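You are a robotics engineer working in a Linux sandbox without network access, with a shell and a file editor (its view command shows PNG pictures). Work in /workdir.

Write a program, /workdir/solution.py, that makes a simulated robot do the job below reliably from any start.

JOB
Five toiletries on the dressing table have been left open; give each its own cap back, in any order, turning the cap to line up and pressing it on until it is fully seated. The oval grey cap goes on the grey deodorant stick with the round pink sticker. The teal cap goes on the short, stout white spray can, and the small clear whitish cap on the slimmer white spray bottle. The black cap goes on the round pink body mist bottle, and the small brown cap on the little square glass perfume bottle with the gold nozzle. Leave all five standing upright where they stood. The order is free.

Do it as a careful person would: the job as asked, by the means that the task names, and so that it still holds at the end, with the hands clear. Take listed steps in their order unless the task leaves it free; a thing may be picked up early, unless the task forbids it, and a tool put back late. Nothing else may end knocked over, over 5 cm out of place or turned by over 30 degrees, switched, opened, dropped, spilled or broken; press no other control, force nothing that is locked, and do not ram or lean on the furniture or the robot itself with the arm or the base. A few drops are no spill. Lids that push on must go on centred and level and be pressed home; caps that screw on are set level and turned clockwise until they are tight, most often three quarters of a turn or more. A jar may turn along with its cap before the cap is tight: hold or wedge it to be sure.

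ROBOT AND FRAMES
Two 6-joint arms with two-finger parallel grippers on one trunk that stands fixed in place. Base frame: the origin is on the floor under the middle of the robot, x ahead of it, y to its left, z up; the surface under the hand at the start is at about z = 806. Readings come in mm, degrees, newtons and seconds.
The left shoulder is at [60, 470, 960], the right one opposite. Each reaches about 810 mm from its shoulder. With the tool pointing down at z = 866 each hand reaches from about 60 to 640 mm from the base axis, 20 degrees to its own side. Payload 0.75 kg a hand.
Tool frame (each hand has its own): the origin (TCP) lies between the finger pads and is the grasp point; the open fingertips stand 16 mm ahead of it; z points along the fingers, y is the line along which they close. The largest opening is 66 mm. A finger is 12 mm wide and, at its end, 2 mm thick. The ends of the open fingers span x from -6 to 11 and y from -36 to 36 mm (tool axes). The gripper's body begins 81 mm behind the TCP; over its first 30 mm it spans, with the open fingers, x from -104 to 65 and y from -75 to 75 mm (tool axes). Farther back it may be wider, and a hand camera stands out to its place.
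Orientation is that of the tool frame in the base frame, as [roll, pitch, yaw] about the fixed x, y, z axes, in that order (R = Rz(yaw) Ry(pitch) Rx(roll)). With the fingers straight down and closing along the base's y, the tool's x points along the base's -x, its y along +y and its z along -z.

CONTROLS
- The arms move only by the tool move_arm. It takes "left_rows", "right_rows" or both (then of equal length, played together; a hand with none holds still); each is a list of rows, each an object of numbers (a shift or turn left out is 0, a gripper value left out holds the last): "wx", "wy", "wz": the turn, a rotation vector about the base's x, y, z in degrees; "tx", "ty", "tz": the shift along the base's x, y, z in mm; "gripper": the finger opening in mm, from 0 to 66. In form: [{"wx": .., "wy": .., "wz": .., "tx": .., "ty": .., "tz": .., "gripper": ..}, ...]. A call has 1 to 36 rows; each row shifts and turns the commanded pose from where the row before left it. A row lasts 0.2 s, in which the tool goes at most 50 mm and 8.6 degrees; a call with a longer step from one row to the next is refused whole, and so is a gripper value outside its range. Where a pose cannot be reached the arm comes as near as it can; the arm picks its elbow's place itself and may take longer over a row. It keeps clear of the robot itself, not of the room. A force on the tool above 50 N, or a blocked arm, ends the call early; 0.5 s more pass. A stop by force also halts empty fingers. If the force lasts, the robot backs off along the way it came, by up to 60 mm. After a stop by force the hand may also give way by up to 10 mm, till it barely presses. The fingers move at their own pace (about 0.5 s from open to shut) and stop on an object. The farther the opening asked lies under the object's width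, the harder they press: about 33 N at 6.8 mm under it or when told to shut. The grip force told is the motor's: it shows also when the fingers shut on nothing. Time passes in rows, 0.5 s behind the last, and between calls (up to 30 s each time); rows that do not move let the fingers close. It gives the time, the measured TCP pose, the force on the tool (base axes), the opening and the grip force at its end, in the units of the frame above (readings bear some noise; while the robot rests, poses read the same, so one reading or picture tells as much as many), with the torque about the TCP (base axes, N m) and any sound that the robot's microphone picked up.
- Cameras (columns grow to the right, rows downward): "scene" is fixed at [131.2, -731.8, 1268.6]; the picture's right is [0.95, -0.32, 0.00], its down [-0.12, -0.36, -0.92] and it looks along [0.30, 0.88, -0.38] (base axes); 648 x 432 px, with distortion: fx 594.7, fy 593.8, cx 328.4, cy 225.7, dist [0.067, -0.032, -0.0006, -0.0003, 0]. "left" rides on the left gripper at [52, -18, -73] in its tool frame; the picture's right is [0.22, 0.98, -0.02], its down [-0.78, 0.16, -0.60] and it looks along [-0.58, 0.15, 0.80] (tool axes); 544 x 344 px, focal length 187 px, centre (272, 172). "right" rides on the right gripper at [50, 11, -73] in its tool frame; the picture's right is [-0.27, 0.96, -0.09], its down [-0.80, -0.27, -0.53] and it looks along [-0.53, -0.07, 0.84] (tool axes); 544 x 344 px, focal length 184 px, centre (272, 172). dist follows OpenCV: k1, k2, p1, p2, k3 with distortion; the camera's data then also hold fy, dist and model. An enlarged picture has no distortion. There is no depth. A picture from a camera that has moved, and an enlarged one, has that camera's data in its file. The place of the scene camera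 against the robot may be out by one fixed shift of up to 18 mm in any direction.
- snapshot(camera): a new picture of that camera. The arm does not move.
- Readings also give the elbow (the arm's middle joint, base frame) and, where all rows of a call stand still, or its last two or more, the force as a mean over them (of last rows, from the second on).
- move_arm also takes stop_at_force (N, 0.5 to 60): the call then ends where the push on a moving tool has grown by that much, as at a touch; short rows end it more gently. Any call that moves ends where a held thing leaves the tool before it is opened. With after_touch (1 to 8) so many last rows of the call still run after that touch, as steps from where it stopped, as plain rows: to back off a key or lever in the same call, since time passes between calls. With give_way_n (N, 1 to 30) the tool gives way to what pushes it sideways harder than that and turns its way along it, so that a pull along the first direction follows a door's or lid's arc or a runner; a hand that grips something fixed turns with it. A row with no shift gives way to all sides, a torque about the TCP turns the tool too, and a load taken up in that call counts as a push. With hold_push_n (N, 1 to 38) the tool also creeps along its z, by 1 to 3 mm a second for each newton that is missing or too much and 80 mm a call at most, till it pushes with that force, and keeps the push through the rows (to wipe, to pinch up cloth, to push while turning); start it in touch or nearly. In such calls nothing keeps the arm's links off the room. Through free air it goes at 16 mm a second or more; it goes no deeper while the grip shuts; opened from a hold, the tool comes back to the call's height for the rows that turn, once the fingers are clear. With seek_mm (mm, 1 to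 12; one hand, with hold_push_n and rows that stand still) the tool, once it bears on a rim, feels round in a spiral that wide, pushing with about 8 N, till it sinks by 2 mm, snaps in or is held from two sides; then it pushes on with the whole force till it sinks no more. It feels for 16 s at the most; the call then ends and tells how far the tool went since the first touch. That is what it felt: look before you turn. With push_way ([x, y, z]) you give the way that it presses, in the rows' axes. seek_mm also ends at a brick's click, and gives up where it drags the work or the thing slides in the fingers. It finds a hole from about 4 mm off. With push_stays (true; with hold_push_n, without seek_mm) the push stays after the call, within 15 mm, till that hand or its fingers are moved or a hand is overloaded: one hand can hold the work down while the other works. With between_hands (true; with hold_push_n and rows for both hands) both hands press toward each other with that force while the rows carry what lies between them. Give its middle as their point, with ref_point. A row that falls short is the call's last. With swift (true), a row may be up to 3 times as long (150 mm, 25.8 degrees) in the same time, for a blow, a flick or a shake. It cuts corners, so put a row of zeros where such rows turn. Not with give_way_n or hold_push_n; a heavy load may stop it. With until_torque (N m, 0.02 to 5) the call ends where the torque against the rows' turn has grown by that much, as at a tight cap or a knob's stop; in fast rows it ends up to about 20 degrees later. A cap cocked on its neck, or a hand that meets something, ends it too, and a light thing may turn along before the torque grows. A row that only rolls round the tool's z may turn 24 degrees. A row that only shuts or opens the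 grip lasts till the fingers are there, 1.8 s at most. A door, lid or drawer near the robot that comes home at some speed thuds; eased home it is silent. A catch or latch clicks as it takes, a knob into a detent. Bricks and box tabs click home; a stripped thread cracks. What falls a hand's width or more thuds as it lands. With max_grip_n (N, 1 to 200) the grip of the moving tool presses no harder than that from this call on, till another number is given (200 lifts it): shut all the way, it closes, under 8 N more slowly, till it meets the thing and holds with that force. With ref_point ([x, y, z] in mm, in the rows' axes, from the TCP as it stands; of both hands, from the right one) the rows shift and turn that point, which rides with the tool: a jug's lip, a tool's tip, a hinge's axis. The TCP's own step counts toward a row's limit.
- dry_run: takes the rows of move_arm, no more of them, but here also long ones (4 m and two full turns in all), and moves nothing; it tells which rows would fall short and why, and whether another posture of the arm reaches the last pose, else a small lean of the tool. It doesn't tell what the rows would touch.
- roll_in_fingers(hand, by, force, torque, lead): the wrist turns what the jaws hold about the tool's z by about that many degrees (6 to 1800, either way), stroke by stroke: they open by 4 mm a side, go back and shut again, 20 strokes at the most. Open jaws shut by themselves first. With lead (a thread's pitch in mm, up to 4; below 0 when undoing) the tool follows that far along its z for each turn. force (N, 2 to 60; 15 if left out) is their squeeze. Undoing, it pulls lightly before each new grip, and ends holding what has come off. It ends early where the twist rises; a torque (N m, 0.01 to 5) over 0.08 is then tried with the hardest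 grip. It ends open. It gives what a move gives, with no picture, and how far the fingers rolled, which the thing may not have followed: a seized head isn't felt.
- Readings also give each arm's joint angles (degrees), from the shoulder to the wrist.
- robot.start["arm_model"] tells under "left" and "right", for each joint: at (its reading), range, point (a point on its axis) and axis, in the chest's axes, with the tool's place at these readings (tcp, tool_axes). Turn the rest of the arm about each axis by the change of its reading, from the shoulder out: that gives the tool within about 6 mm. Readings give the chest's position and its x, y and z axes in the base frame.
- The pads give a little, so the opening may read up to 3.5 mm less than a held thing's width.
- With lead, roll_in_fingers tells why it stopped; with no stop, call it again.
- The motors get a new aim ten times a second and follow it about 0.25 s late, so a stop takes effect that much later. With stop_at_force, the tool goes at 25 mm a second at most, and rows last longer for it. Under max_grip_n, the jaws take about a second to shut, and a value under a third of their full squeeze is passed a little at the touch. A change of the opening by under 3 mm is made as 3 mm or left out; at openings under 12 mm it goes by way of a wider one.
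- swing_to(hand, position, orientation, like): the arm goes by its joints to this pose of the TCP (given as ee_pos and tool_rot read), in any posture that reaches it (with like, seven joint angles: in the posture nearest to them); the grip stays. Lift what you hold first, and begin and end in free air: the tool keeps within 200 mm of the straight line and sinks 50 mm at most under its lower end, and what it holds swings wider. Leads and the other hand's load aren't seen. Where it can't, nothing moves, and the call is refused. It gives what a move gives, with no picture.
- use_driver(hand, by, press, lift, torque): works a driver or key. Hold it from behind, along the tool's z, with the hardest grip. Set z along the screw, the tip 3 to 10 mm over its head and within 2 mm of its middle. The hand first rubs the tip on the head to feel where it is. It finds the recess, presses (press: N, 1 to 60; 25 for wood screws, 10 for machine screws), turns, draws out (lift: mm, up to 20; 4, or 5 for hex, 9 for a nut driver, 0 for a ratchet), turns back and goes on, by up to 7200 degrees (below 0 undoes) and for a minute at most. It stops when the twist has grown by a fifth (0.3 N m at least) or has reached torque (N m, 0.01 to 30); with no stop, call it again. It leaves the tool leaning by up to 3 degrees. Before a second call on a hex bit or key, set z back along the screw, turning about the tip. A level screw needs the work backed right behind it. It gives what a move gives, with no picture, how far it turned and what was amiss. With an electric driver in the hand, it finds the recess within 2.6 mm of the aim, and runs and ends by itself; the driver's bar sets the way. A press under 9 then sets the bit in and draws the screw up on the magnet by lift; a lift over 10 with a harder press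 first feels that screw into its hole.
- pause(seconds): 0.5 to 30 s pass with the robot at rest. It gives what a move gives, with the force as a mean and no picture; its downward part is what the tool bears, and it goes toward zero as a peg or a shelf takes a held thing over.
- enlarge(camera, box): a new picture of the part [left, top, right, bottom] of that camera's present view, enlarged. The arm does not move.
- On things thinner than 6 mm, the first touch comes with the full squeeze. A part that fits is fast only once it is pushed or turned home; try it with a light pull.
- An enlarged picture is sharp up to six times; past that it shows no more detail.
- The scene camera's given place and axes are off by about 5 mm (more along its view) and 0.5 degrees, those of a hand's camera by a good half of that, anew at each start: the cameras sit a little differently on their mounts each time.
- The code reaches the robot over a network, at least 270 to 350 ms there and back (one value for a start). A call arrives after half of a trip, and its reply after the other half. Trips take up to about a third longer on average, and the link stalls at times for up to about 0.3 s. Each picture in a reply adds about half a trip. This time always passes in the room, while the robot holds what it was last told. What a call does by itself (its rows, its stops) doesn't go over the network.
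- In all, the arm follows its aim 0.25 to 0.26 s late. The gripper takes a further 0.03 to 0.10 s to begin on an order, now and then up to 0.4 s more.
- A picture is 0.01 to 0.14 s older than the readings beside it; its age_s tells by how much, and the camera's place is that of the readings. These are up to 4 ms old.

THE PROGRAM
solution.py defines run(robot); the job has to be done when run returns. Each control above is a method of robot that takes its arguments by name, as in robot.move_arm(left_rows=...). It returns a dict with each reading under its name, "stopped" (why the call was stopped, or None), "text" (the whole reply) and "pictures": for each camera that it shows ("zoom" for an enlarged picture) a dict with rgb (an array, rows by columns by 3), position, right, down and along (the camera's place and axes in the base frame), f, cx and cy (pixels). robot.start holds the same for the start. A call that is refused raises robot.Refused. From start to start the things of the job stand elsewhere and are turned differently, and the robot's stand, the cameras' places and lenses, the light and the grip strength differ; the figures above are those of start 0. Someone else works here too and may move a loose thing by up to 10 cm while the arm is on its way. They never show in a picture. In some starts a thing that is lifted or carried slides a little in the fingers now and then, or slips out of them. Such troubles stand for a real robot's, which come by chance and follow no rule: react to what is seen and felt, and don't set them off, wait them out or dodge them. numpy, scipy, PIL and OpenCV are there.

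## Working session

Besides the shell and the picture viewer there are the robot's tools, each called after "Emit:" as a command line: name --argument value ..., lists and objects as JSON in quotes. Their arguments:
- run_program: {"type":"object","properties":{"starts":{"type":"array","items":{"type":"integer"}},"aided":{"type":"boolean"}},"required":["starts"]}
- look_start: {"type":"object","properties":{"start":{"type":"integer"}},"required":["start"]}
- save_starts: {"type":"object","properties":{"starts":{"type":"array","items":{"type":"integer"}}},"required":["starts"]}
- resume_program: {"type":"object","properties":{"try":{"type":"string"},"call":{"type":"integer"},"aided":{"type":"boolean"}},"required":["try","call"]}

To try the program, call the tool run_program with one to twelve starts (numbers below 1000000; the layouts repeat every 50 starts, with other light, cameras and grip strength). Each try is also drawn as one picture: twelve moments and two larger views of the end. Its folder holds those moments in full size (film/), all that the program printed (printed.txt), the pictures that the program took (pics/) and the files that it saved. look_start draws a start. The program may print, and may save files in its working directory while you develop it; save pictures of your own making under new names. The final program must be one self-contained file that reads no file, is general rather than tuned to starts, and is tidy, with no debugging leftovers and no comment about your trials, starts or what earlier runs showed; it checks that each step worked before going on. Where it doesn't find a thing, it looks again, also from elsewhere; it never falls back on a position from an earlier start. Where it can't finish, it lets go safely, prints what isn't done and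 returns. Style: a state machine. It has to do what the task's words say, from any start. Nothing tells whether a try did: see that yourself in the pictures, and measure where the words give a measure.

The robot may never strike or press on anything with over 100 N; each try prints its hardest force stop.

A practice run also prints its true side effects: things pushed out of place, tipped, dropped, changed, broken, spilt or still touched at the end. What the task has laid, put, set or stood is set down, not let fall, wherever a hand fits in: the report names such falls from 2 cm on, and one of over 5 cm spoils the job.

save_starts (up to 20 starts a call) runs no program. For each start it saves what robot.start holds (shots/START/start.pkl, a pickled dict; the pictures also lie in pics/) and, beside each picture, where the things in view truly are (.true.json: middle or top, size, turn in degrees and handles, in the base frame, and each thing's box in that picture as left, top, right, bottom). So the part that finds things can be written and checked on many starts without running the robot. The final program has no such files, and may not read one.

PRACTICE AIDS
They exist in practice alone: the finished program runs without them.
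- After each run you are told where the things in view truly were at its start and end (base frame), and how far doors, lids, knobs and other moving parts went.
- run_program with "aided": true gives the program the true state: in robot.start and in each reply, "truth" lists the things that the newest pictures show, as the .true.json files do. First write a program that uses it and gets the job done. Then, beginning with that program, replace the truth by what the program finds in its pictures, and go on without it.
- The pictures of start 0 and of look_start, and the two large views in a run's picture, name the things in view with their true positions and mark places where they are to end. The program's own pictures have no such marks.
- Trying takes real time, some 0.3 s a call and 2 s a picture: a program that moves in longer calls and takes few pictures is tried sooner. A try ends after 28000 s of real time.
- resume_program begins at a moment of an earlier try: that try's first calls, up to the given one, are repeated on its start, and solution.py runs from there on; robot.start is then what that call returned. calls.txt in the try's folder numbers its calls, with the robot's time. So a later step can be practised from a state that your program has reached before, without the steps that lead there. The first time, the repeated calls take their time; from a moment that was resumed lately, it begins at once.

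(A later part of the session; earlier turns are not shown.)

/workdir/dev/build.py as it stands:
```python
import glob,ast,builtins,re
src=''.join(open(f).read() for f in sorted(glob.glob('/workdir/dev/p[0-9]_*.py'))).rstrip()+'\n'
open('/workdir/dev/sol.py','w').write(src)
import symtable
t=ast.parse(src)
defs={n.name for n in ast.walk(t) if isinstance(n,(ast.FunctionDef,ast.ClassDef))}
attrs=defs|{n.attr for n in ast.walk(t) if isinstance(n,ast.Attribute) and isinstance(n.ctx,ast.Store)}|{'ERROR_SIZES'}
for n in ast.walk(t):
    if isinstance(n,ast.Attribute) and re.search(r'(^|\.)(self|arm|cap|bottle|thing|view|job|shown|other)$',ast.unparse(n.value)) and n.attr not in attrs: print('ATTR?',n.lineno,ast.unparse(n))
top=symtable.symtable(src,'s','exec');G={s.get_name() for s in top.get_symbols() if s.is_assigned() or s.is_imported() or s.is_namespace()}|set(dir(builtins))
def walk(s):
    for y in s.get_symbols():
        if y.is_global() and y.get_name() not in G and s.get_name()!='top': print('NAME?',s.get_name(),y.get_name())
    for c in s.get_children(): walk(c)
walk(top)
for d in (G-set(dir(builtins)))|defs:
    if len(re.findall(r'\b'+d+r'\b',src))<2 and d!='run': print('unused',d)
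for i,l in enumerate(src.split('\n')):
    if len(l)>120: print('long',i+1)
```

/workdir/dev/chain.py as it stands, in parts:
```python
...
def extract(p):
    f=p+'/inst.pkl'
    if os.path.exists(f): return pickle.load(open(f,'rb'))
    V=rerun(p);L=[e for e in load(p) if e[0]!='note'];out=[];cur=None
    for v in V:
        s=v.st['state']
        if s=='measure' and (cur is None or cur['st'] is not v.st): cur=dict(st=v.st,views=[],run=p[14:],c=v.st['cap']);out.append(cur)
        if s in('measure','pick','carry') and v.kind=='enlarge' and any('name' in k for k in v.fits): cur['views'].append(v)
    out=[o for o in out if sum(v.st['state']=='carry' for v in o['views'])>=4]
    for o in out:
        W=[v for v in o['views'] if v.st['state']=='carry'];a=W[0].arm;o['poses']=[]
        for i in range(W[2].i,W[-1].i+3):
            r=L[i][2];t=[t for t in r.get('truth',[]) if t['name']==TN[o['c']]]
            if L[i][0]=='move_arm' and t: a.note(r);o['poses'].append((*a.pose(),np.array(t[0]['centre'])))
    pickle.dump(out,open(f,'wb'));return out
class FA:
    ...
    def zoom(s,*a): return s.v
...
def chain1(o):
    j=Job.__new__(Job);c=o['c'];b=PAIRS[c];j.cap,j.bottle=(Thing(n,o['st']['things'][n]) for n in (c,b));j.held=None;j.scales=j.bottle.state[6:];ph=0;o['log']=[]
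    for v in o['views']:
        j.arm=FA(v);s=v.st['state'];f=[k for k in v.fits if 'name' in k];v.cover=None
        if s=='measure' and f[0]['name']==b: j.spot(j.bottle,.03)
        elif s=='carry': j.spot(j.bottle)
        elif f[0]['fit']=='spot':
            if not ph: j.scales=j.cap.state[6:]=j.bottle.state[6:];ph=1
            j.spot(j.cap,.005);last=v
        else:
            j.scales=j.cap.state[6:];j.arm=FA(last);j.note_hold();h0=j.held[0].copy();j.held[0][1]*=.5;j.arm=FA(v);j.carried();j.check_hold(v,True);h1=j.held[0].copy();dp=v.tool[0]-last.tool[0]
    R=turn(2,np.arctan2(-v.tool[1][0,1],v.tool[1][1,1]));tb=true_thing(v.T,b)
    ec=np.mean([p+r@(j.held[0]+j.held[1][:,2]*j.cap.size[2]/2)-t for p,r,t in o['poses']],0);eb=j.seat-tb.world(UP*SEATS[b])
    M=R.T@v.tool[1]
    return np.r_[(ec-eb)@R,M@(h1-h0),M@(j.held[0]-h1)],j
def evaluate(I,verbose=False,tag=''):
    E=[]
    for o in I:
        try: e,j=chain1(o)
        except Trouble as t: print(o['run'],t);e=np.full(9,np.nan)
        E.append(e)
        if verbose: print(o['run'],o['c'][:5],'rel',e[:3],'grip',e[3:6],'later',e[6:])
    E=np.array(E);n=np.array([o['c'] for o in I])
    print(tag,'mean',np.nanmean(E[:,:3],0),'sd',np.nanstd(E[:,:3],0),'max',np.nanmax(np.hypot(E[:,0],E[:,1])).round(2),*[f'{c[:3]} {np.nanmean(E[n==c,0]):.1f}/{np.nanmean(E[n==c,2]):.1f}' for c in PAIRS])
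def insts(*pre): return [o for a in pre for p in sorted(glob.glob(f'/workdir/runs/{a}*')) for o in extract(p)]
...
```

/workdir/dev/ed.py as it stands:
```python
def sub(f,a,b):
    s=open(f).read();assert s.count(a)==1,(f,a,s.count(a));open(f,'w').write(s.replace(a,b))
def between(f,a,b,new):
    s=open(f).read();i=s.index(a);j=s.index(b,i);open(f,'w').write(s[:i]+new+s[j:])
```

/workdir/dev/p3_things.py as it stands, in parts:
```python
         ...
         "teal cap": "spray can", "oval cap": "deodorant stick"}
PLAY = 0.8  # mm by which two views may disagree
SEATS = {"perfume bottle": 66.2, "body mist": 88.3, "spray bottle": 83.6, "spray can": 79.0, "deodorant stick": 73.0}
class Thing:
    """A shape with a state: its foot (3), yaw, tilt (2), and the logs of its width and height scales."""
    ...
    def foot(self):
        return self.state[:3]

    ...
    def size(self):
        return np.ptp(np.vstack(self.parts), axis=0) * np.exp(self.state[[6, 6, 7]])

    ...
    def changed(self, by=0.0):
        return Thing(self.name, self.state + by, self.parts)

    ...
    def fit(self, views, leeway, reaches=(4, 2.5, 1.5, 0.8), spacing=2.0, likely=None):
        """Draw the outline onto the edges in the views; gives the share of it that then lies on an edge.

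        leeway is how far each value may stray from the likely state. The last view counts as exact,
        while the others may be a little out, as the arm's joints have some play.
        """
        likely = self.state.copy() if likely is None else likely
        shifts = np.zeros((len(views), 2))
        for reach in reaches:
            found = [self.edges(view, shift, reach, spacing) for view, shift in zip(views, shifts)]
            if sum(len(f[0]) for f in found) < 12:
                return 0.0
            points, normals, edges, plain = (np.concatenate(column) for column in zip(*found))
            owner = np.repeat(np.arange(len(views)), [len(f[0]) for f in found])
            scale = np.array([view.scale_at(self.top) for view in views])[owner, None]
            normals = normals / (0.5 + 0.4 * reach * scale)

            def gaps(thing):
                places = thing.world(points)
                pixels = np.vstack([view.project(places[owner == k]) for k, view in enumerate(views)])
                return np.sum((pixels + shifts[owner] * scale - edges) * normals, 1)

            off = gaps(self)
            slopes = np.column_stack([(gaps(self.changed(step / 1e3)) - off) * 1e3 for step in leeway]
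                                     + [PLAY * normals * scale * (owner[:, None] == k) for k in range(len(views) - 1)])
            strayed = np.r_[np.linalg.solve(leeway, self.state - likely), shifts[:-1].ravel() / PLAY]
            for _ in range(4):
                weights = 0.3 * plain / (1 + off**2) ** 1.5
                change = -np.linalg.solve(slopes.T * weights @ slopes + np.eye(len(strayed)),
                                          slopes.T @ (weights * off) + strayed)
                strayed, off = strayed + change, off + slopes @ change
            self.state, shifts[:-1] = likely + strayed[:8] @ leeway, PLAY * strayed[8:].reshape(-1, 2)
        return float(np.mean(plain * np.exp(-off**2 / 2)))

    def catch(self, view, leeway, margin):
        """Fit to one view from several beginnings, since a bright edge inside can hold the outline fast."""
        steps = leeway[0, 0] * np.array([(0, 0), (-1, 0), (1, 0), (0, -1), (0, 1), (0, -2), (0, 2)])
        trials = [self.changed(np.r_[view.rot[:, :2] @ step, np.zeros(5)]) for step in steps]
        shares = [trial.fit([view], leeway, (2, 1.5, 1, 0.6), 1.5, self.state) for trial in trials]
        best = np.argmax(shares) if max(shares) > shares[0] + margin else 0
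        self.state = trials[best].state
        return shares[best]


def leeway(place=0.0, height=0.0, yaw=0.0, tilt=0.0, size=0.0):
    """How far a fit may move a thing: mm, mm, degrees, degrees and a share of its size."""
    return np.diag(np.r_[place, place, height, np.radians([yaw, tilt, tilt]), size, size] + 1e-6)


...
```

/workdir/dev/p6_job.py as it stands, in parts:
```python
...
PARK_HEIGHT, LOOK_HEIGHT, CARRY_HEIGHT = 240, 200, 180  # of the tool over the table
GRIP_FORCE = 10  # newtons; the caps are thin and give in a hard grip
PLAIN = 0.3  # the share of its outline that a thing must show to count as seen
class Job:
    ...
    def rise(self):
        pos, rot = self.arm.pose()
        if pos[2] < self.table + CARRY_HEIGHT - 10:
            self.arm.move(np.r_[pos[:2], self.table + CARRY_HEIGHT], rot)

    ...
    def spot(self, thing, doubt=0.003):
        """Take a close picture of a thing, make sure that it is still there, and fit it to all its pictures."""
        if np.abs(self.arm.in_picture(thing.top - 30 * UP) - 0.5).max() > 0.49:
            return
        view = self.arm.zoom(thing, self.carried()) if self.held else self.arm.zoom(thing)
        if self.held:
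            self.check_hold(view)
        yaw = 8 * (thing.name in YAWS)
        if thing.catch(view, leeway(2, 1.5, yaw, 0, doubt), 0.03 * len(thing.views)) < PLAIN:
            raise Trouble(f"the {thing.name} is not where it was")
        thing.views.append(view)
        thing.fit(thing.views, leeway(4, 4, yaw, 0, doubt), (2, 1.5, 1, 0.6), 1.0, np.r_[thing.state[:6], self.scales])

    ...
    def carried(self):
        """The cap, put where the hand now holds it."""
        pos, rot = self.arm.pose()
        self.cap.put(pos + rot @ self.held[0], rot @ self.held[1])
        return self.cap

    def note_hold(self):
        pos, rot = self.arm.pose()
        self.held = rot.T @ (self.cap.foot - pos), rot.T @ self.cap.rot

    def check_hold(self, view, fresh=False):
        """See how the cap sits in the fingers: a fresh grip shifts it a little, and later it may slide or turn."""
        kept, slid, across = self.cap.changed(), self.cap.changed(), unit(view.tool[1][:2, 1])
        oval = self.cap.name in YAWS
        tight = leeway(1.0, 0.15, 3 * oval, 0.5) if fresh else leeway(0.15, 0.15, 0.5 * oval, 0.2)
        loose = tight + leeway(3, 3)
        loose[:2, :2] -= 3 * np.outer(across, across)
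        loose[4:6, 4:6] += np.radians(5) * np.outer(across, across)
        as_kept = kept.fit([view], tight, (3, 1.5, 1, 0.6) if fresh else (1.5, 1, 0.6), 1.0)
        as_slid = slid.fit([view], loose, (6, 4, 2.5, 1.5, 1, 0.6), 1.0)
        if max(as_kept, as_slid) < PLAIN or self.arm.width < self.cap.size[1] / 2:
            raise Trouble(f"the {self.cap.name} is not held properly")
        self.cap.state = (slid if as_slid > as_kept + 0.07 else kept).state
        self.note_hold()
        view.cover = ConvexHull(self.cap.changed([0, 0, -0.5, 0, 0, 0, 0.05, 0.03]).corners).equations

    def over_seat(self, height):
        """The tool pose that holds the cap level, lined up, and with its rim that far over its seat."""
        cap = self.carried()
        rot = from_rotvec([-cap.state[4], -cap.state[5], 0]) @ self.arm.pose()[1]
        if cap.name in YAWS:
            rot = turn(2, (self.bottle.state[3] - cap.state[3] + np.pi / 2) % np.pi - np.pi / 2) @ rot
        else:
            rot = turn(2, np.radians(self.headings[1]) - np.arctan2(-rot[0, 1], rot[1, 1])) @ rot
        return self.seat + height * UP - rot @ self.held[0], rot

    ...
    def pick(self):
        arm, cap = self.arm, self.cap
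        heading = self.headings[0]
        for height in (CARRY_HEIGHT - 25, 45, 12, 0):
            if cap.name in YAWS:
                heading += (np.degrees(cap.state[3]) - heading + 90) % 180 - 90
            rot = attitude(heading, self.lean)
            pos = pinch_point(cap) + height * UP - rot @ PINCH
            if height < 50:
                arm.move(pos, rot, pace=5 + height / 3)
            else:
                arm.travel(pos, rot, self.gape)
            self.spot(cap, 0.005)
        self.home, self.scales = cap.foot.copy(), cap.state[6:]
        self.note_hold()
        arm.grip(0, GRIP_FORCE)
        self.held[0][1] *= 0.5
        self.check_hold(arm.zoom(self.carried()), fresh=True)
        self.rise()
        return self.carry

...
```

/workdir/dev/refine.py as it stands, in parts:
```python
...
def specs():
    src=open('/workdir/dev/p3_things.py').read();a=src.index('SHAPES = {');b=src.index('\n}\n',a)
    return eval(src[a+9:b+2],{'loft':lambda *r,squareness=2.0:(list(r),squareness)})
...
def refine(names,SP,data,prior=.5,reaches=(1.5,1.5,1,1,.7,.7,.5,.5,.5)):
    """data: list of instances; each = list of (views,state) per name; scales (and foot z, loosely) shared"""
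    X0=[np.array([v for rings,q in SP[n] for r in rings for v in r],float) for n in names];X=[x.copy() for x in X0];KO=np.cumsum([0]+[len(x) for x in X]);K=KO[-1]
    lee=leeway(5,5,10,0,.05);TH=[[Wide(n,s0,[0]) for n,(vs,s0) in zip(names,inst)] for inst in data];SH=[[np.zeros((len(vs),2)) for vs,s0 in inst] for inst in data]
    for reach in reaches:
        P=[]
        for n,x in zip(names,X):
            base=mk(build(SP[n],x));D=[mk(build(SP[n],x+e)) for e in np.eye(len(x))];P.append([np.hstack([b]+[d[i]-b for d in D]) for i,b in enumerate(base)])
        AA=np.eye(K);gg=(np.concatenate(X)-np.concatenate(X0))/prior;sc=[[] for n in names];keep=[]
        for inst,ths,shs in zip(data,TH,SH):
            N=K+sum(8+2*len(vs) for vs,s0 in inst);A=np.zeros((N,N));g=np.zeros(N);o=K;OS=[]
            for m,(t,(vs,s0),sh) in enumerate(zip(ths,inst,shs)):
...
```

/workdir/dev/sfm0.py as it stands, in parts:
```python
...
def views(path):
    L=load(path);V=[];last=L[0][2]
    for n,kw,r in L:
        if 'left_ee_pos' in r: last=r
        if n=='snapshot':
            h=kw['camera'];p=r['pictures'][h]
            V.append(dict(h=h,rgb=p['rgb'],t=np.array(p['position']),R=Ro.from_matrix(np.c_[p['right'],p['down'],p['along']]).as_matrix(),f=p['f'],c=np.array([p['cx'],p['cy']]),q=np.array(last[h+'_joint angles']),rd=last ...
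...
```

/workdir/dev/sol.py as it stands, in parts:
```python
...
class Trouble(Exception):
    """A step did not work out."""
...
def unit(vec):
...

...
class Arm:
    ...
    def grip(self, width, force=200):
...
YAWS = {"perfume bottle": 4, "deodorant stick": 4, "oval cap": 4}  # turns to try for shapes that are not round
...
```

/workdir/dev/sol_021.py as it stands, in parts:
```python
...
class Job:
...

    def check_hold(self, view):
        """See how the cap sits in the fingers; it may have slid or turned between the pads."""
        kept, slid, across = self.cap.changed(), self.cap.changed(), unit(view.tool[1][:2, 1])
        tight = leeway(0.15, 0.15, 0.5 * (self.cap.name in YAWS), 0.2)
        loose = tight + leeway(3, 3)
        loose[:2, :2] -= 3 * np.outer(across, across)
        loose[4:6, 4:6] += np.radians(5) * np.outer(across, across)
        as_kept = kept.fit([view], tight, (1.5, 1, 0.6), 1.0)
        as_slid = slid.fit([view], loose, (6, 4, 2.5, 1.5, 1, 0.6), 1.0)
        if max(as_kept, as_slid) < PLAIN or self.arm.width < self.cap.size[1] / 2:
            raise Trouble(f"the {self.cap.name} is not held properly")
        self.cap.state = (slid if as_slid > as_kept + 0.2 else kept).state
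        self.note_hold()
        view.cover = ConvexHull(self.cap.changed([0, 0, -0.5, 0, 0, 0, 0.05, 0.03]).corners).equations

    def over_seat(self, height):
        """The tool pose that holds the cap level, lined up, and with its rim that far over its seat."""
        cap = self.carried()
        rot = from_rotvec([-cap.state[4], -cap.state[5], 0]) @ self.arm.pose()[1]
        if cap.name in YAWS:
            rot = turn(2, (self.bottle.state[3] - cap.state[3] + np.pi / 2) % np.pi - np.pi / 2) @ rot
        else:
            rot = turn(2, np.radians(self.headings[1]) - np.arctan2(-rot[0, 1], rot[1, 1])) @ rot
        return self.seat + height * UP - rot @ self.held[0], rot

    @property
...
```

```bash
cd /workdir/dev; python3 - <<'E'
from ed import *
f='p6_job.py'
between(f,'    def check_hold(','    def over_seat(','''    def check_hold(self, view):
        """See how the cap sits in the fingers; it may have slid or turned between the pads."""
        kept, slid, across = self.cap.changed(), self.cap.changed(), unit(view.tool[1][:2, 1])
        tight = leeway(0.15, 0.15, 0.5 * (self.cap.name in YAWS), 0.2)
        loose = tight + leeway(3, 3)
        loose[:2, :2] -= 2.8 * np.outer(across, across)
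        loose[4:6, 4:6] += np.radians(5) * np.outer(across, across)
        as_kept, as_slid = kept.fit([view], tight, (1.5, 1, 0.6), 1.5), slid.catch(view, loose)
        if max(as_kept, as_slid) < PLAIN or self.arm.width < self.cap.size[1] / 2:
            raise Trouble(f"the {self.cap.name} is not held properly")
        self.cap.state = (slid if as_slid > as_kept + 0.1 else kept).state
        self.note_hold()
        view.cover = ConvexHull(self.cap.changed([0, 0, -0.5, 0, 0, 0, 0.05, 0.03]).corners).equations

    def note_grip(self):
        """See where the shutting fingers have pushed the cap, which still stands on its ground."""
        self.note_hold()
        self.held[0][1] = 0
        free = leeway(1.0, 0.1, 3 * (self.cap.name in YAWS), 0.5)
        free[6, 6] = 0.01
        if self.arm.width < self.cap.size[1] / 2 or self.cap.catch(self.arm.zoom(self.carried()), free, 0.03) < PLAIN:
            raise Trouble(f"the {self.cap.name} is not gripped")
        self.note_hold()

''')
between(f,'        self.note_hold()\n        arm.grip(0','        self.rise()','''        arm.grip(0, GRIP_FORCE)
        self.note_grip()
''')
sub(f,'cap.foot.copy(), cap.state[6:]','cap.foot.copy(), cap.state[6:].copy()')
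sub('p3_things.py','def catch(self, view, leeway, margin):','def catch(self, view, leeway, margin=0.0):')
sub('p3_things.py','steps = leeway[0, 0] * np.array([(0, 0), (-1, 0), (1, 0), (0, -1), (0, 1), (0, -2), (0, 2)])','steps = [(0, 0), (-2, 0), (2, 0), (0, -2), (0, 2), (0, -4), (0, 4)]')
sub('chain.py',"j.scales=j.cap.state[6:];j.arm=FA(last);j.note_hold();h0=j.held[0].copy();j.held[0][1]*=.5;j.arm=FA(v);j.carried();j.check_hold(v,True);h1=j.held[0].copy();dp=v.tool[0]-last.tool[0]",
"j.scales=j.cap.state[6:].copy();j.note_hold();h0=j.held[0].copy();j.note_grip();h1=j.held[0].copy()")
sub('chain.py',"'later',e[6:])","'later',e[6:],f'y{j.held[0][1]:.1f} squash {100*(j.cap.state[6]-j.scales[0]):.1f}')")
sub('chain.py',"for v in o['views'])>=4]","for v in o['views'])>=3]")
sub('chain.py',"range(W[2].i,","range(W[-2].i,")
E
rm ../runs/021*/inst.pkl; python3 build.py; python3 chain.py 021
```

```text
021_start0 black rel [-0.19  0.38  1.24] grip [ 1.08 -0.8  -0.  ] later [-0.08 -0.14 -0.16] y-0.4 squash -0.3
021_start2 black rel [ 0.45  0.12 -0.15] grip [ 1.32  0.86 -0.01] later [-0.11 -0.11  0.02] y0.3 squash -0.6
021_start5 black rel [ 0.11 -0.48 -0.99] grip [ 0.8   0.36 -0.  ] later [-2.54 -0.31 -0.46] y-0.4 squash -0.7
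021_start8 black rel [0.29 0.56 0.33] grip [-0.08 -1.66 -0.03] later [-0.1  -0.09 -0.06] y-0.3 squash -0.9
021_start0 brown rel [-0.4  -0.03  1.59] grip [ 0.27 -0.51  0.01] later [ 0.09 -0.   -3.92] y-0.4 squash 0.1
021_start2 brown rel [-0.49  0.71 -0.06] grip [ 0.41 -1.3  -0.01] later [-0.   -0.   -0.03] y0.2 squash -0.1
021_start5 brown rel [-0.79  0.42 -1.01] grip [ 0.43 -1.37 -0.01] later [ 0.02 -0.01 -0.02] y-0.1 squash -0.2
021_start8 brown rel [ 0.66 -0.58 -0.21] grip [ 0.58 -1.46  0.  ] later [-0.01  0.    0.01] y-0.3 squash 0.0
021_start0 clear rel [ 1.13 -0.47  0.34] grip [ 0.42 -1.15  0.01] later [-0.11 -0.   -2.93] y-0.3 squash 0.5
021_start2 clear rel [ 0.56  0.08 -0.36] grip [ 0.7  -0.77  0.01] later [0.02 0.02 0.02] y0.4 squash 0.2
021_start5 clear rel [ 0.08 -0.06 -0.86] grip [ 0.39 -0.51  0.01] later [ 0.03 -0.03  0.05] y0.2 squash 0.7
021_start8 clear rel [ 0.22 -0.3  -0.09] grip [-0.19  0.8   0.01] later [ 0.01  0.03 -0.03] y-0.4 squash 0.2
021_start0 oval  rel [-0.43  0.    0.98] grip [0.06 1.08 0.01] later [-0.   -0.04 -0.03] y0.3 squash -0.0
021_start2 oval  rel [-0.4   0.36  1.82] grip [0.28 1.5  0.  ] later [ 0.03 -0.   -0.01] y-0.3 squash -0.2
021_start5 oval  rel [-1.09 -0.25  1.19] grip [ 0.05 -0.43  0.  ] later [ 0.04 -0.03  0.06] y0.1 squash 0.2
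021_start8 oval  rel [ 0.48 -0.19  0.49] grip [ 0.24 -1.38  0.02] later [ 0.   -0.03  0.06] y0.0 squash 0.1
021_start0 teal  rel [ 0.27  0.99 -0.28] grip [ 0.88 -1.73  0.05] later [ 0.72  0.09 -0.96] y0.2 squash 0.0
021_start2 teal  rel [-0.62 -0.13  0.13] grip [ 0.2   0.58 -0.02] later [-0.08 -0.11 -0.02] y0.4 squash -1.0
021_start5 teal  rel [ 0.19  0.84 -1.25] grip [ 0.3   0.86 -0.  ] later [-0.02  0.06  0.02] y0.1 squash -0.3
021_start8 teal  rel [ 1.73  0.11 -0.41] grip [ 0.44  0.56 -0.01] later [-0.03  0.11  0.03] y-0.2 squash -0.6
 mean [0.09 0.1  0.12] sd [0.65 0.43 0.86] max 1.74 bro -0.3/0.1 bla 0.2/0.1 cle 0.5/-0.2 tea 0.4/-0.5 ova -0.4/1.1
```

```bash
cd /workdir/dev; python3 - <<'E'
from ed import *
f='p3_things.py'
sub(f,'''        shifts = np.zeros((len(views), 2))
''','''        shifts = np.zeros((len(views), 2))
        play = np.array([np.interp(np.linalg.norm(view.q - views[-1].q), *PLAY) for view in views[:-1]])[:, None]
''')
sub(f,'[PLAY * normals * scale * (owner[:, None] == k) for k in range(len(views) - 1)])','[mm * normals * scale * (owner[:, None] == k) for k, mm in enumerate(play)])')
sub(f,'shifts[:-1].ravel() / PLAY]','(shifts[:-1] / play).ravel()]')
sub(f,'PLAY * strayed[8:]','play * strayed[8:]')
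sub(f,'PLAY = 0.8  # mm by which two views may disagree','PLAY = (0, 1), (0.1, 0.7)  # between postures so many radians apart, two views may disagree by so many mm')
sub('p6_job.py','leeway(4, 4, yaw, 0, doubt), (2, 1.5, 1, 0.6), 1.0, np.r_[thing.state[:6], self.scales])','leeway(4, 4, yaw, TILT, doubt), (2, 1.5, 1, 0.6), 1.0,\n                  np.r_[thing.state[:4], 0, 0, self.scales])')
sub('p6_job.py','GRIP_FORCE = 10','TILT = 0\nGRIP_FORCE = 6')
E
python3 build.py; cat > t19.py <<'E'
from chain import *
I=insts('021')
for play,tilt in eval(sys.argv[1]):
    sol.PLAY=((0,1),play);sol.TILT=tilt;evaluate(I,tag=f'{play} {tilt}')
E
(OMP_NUM_THREADS=1 python3 t19.py '[((.1,.7),0),((.1,.7),.3),((.05,.3),0)]' > o1.txt &  OMP_NUM_THREADS=1 python3 t19.py '[((.8,.8),.3),((.05,.3),.3),((.1,2),.3)]' > o2.txt; wait); cat o1.txt o2.txt
```

```text
(0.1, 0.7) 0 mean [0.11 0.1  0.09] sd [0.63 0.41 0.82] max 1.6 bro -0.2/-0.0 bla 0.2/0.1 cle 0.5/-0.2 tea 0.4/-0.4 ova -0.4/1.1
(0.1, 0.7) 0.3 mean [0.05 0.1  0.16] sd [0.57 0.41 0.84] max 1.34 bro -0.3/-0.0 bla 0.1/0.3 cle 0.5/-0.2 tea 0.3/-0.4 ova -0.4/1.1
(0.05, 0.3) 0 mean [0.11 0.1  0.08] sd [0.62 0.41 0.78] max 1.45 bro -0.2/-0.1 bla 0.2/0.1 cle 0.5/-0.2 tea 0.4/-0.3 ova -0.4/1.0
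(0.8, 0.8) 0.3 mean [0.03 0.11 0.2 ] sd [0.6  0.43 0.87] max 1.46 bro -0.3/0.1 bla 0.1/0.3 cle 0.4/-0.1 tea 0.3/-0.4 ova -0.4/1.1
(0.05, 0.3) 0.3 mean [0.08 0.1  0.11] sd [0.58 0.4  0.76] max 1.24 bro -0.2/-0.1 bla 0.1/0.2 cle 0.5/-0.2 tea 0.3/-0.3 ova -0.3/1.0
(0.1, 2) 0.3 mean [0.02 0.1  0.23] sd [0.59 0.42 0.95] max 1.38 bro -0.3/0.0 bla 0.0/0.4 cle 0.4/-0.1 tea 0.3/-0.4 ova -0.4/1.2
```

```bash
cd /workdir/dev; sed -i 's/(0.1, 0.7)  # between/(0.1, 0.5)  # between/' p3_things.py; sed -i '/^TILT = 0/d; s/yaw, TILT, doubt/yaw, 0.3, doubt/' p6_job.py; python3 build.py; sed -i 's/lee=leeway(5,5,10,0,.05)/lee=np.diag(leeway(5,5,10,0,.05))/' refine.py; cat > t20.py <<'E'
from chain import *
I=insts(*sys.argv[1:]);S={};catch=Thing.catch;rng=np.random.default_rng(0)
def c2(self,view,lee,*a):
    b=self.changed();sh=catch(self,view,lee,*a)
    if sys._getframe(1).f_code.co_name=='spot':
        o=[]
        for d in (10,25,45):
            t=rng.uniform(0,7);o.append(catch(b.changed([d*np.cos(t),d*np.sin(t),0,0,0,0,0,0]),view,lee,*a))
        S.setdefault((self.name,view.st['state']=='carry'),[]).append([sh,*o,np.linalg.norm(self.top-b.top)*(len(self.views)>0)])
    return sh
Thing.catch=c2
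for o in I: chain1(o)
for k,v in S.items():
    v=np.array(v);print(k,'true',np.percentile(v[:,0],[0,10,50]),'moved med',np.median(v[:,1:4],0),'max',v[:,1:4].max(0),'jump',v[:,4].max().round(1))
E
(OMP_NUM_THREADS=1 python3 t20.py 021 > o1.txt &  OMP_NUM_THREADS=1 python3 refine.py tea,ova 021 017 > o2.txt; wait); cat o1.txt o2.txt
```

```text
('perfume bottle', False) true [0.57 0.61 0.67] moved med [0.23 0.17 0.15] max [0.56 0.27 0.3 ] jump 1.4
('brown cap', False) true [0.83 0.87 0.9 ] moved med [0.14 0.16 0.12] max [0.41 0.36 0.18] jump 1.0
('perfume bottle', True) true [0.6  0.61 0.66] moved med [0.19 0.16 0.11] max [0.38 0.41 0.39] jump 1.7
('body mist', False) true [0.71 0.72 0.78] moved med [0.22 0.18 0.18] max [0.76 0.25 0.28] jump 1.3
('black cap', False) true [0.85 0.86 0.89] moved med [0.14 0.1  0.13] max [0.3  0.24 0.25] jump 1.0
('body mist', True) true [0.62 0.64 0.71] moved med [0.19 0.13 0.11] max [0.3  0.3  0.54] jump 0.8
('spray bottle', False) true [0.67 0.71 0.8 ] moved med [0.3  0.28 0.11] max [0.78 0.46 0.3 ] jump 1.1
('clear cap', False) true [0.59 0.61 0.69] moved med [0.12 0.12 0.11] max [0.3  0.28 0.26] jump 0.8
('spray bottle', True) true [0.78 0.79 0.86] moved med [0.23 0.14 0.11] max [0.41 0.26 0.21] jump 0.6
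('spray can', False) true [0.73 0.76 0.81] moved med [0.17 0.15 0.18] max [0.68 0.31 0.41] jump 1.0
('teal cap', False) true [0.83 0.85 0.86] moved med [0.13 0.1  0.1 ] max [0.44 0.28 0.27] jump 0.9
('spray can', True) true [0.71 0.73 0.77] moved med [0.17 0.14 0.12] max [0.41 0.28 0.24] jump 0.9
('deodorant stick', False) true [0.54 0.68 0.75] moved med [0.22 0.12 0.14] max [0.48 0.25 0.27] jump 1.1
('oval cap', False) true [0.66 0.69 0.81] moved med [0.17 0.12 0.11] max [0.35 0.26 0.29] jump 0.7
('deodorant stick', True) true [0.6  0.65 0.76] moved med [0.22 0.12 0.1 ] max [0.39 0.62 0.16] jump 0.7
teal cap 5 [0.89 0.79] shift rms 0.2
    "teal cap": [loft((0.07, 17.28), (33.94, 17.19), (35.76, 15.86))],
    "spray can": [loft((92.24, 5.7), (99.53, 5.76), (100.43, 5.19)), loft((79.03, 8.9), (86.4, 8.94), (86.98, 8.41)), loft((0.2, 16.16), (3.3, 17.41), (75.05, 17.32), (77.45, 15.06))],
  dz [-0.94  0.14 -0.02 -0.24 -0.22] true size/scale [34.19 34.19 35.98 33.98 33.98 87.65]
oval cap 5 [0.8  0.73] shift rms 0.16
    "oval cap": [loft((-0.44, 24.45, 14.31), (20.41, 25.25, 14.57), (26.35, 22.31, 12.94), (35.08, 10.39, 5.74), squareness=2.5)],
    "deodorant stick": [loft((72.65, 18.31, 8.72), (87.4, 18.65, 8.46), (92.25, 16.4, 7.26), (98.16, 7.42, 3.67), squareness=2.5), loft((72.62, 24.44, 14.16), squareness=2.5), loft((1.28, 21.76, 12.86), (72.65, 24.37, 14.38), squareness=2.5)],
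  dz [-1.07 -0.06  0.33  0.04  0.33] true size/scale [48.6  28.3  34.76 48.6  28.3  98.98]
```

```bash
cd /workdir/dev; python3 -c "
import cv2;im=cv2.imread('m_ova.png');cv2.imwrite('m.png',im[:800,:1200])"
```

```text
(no output)
```

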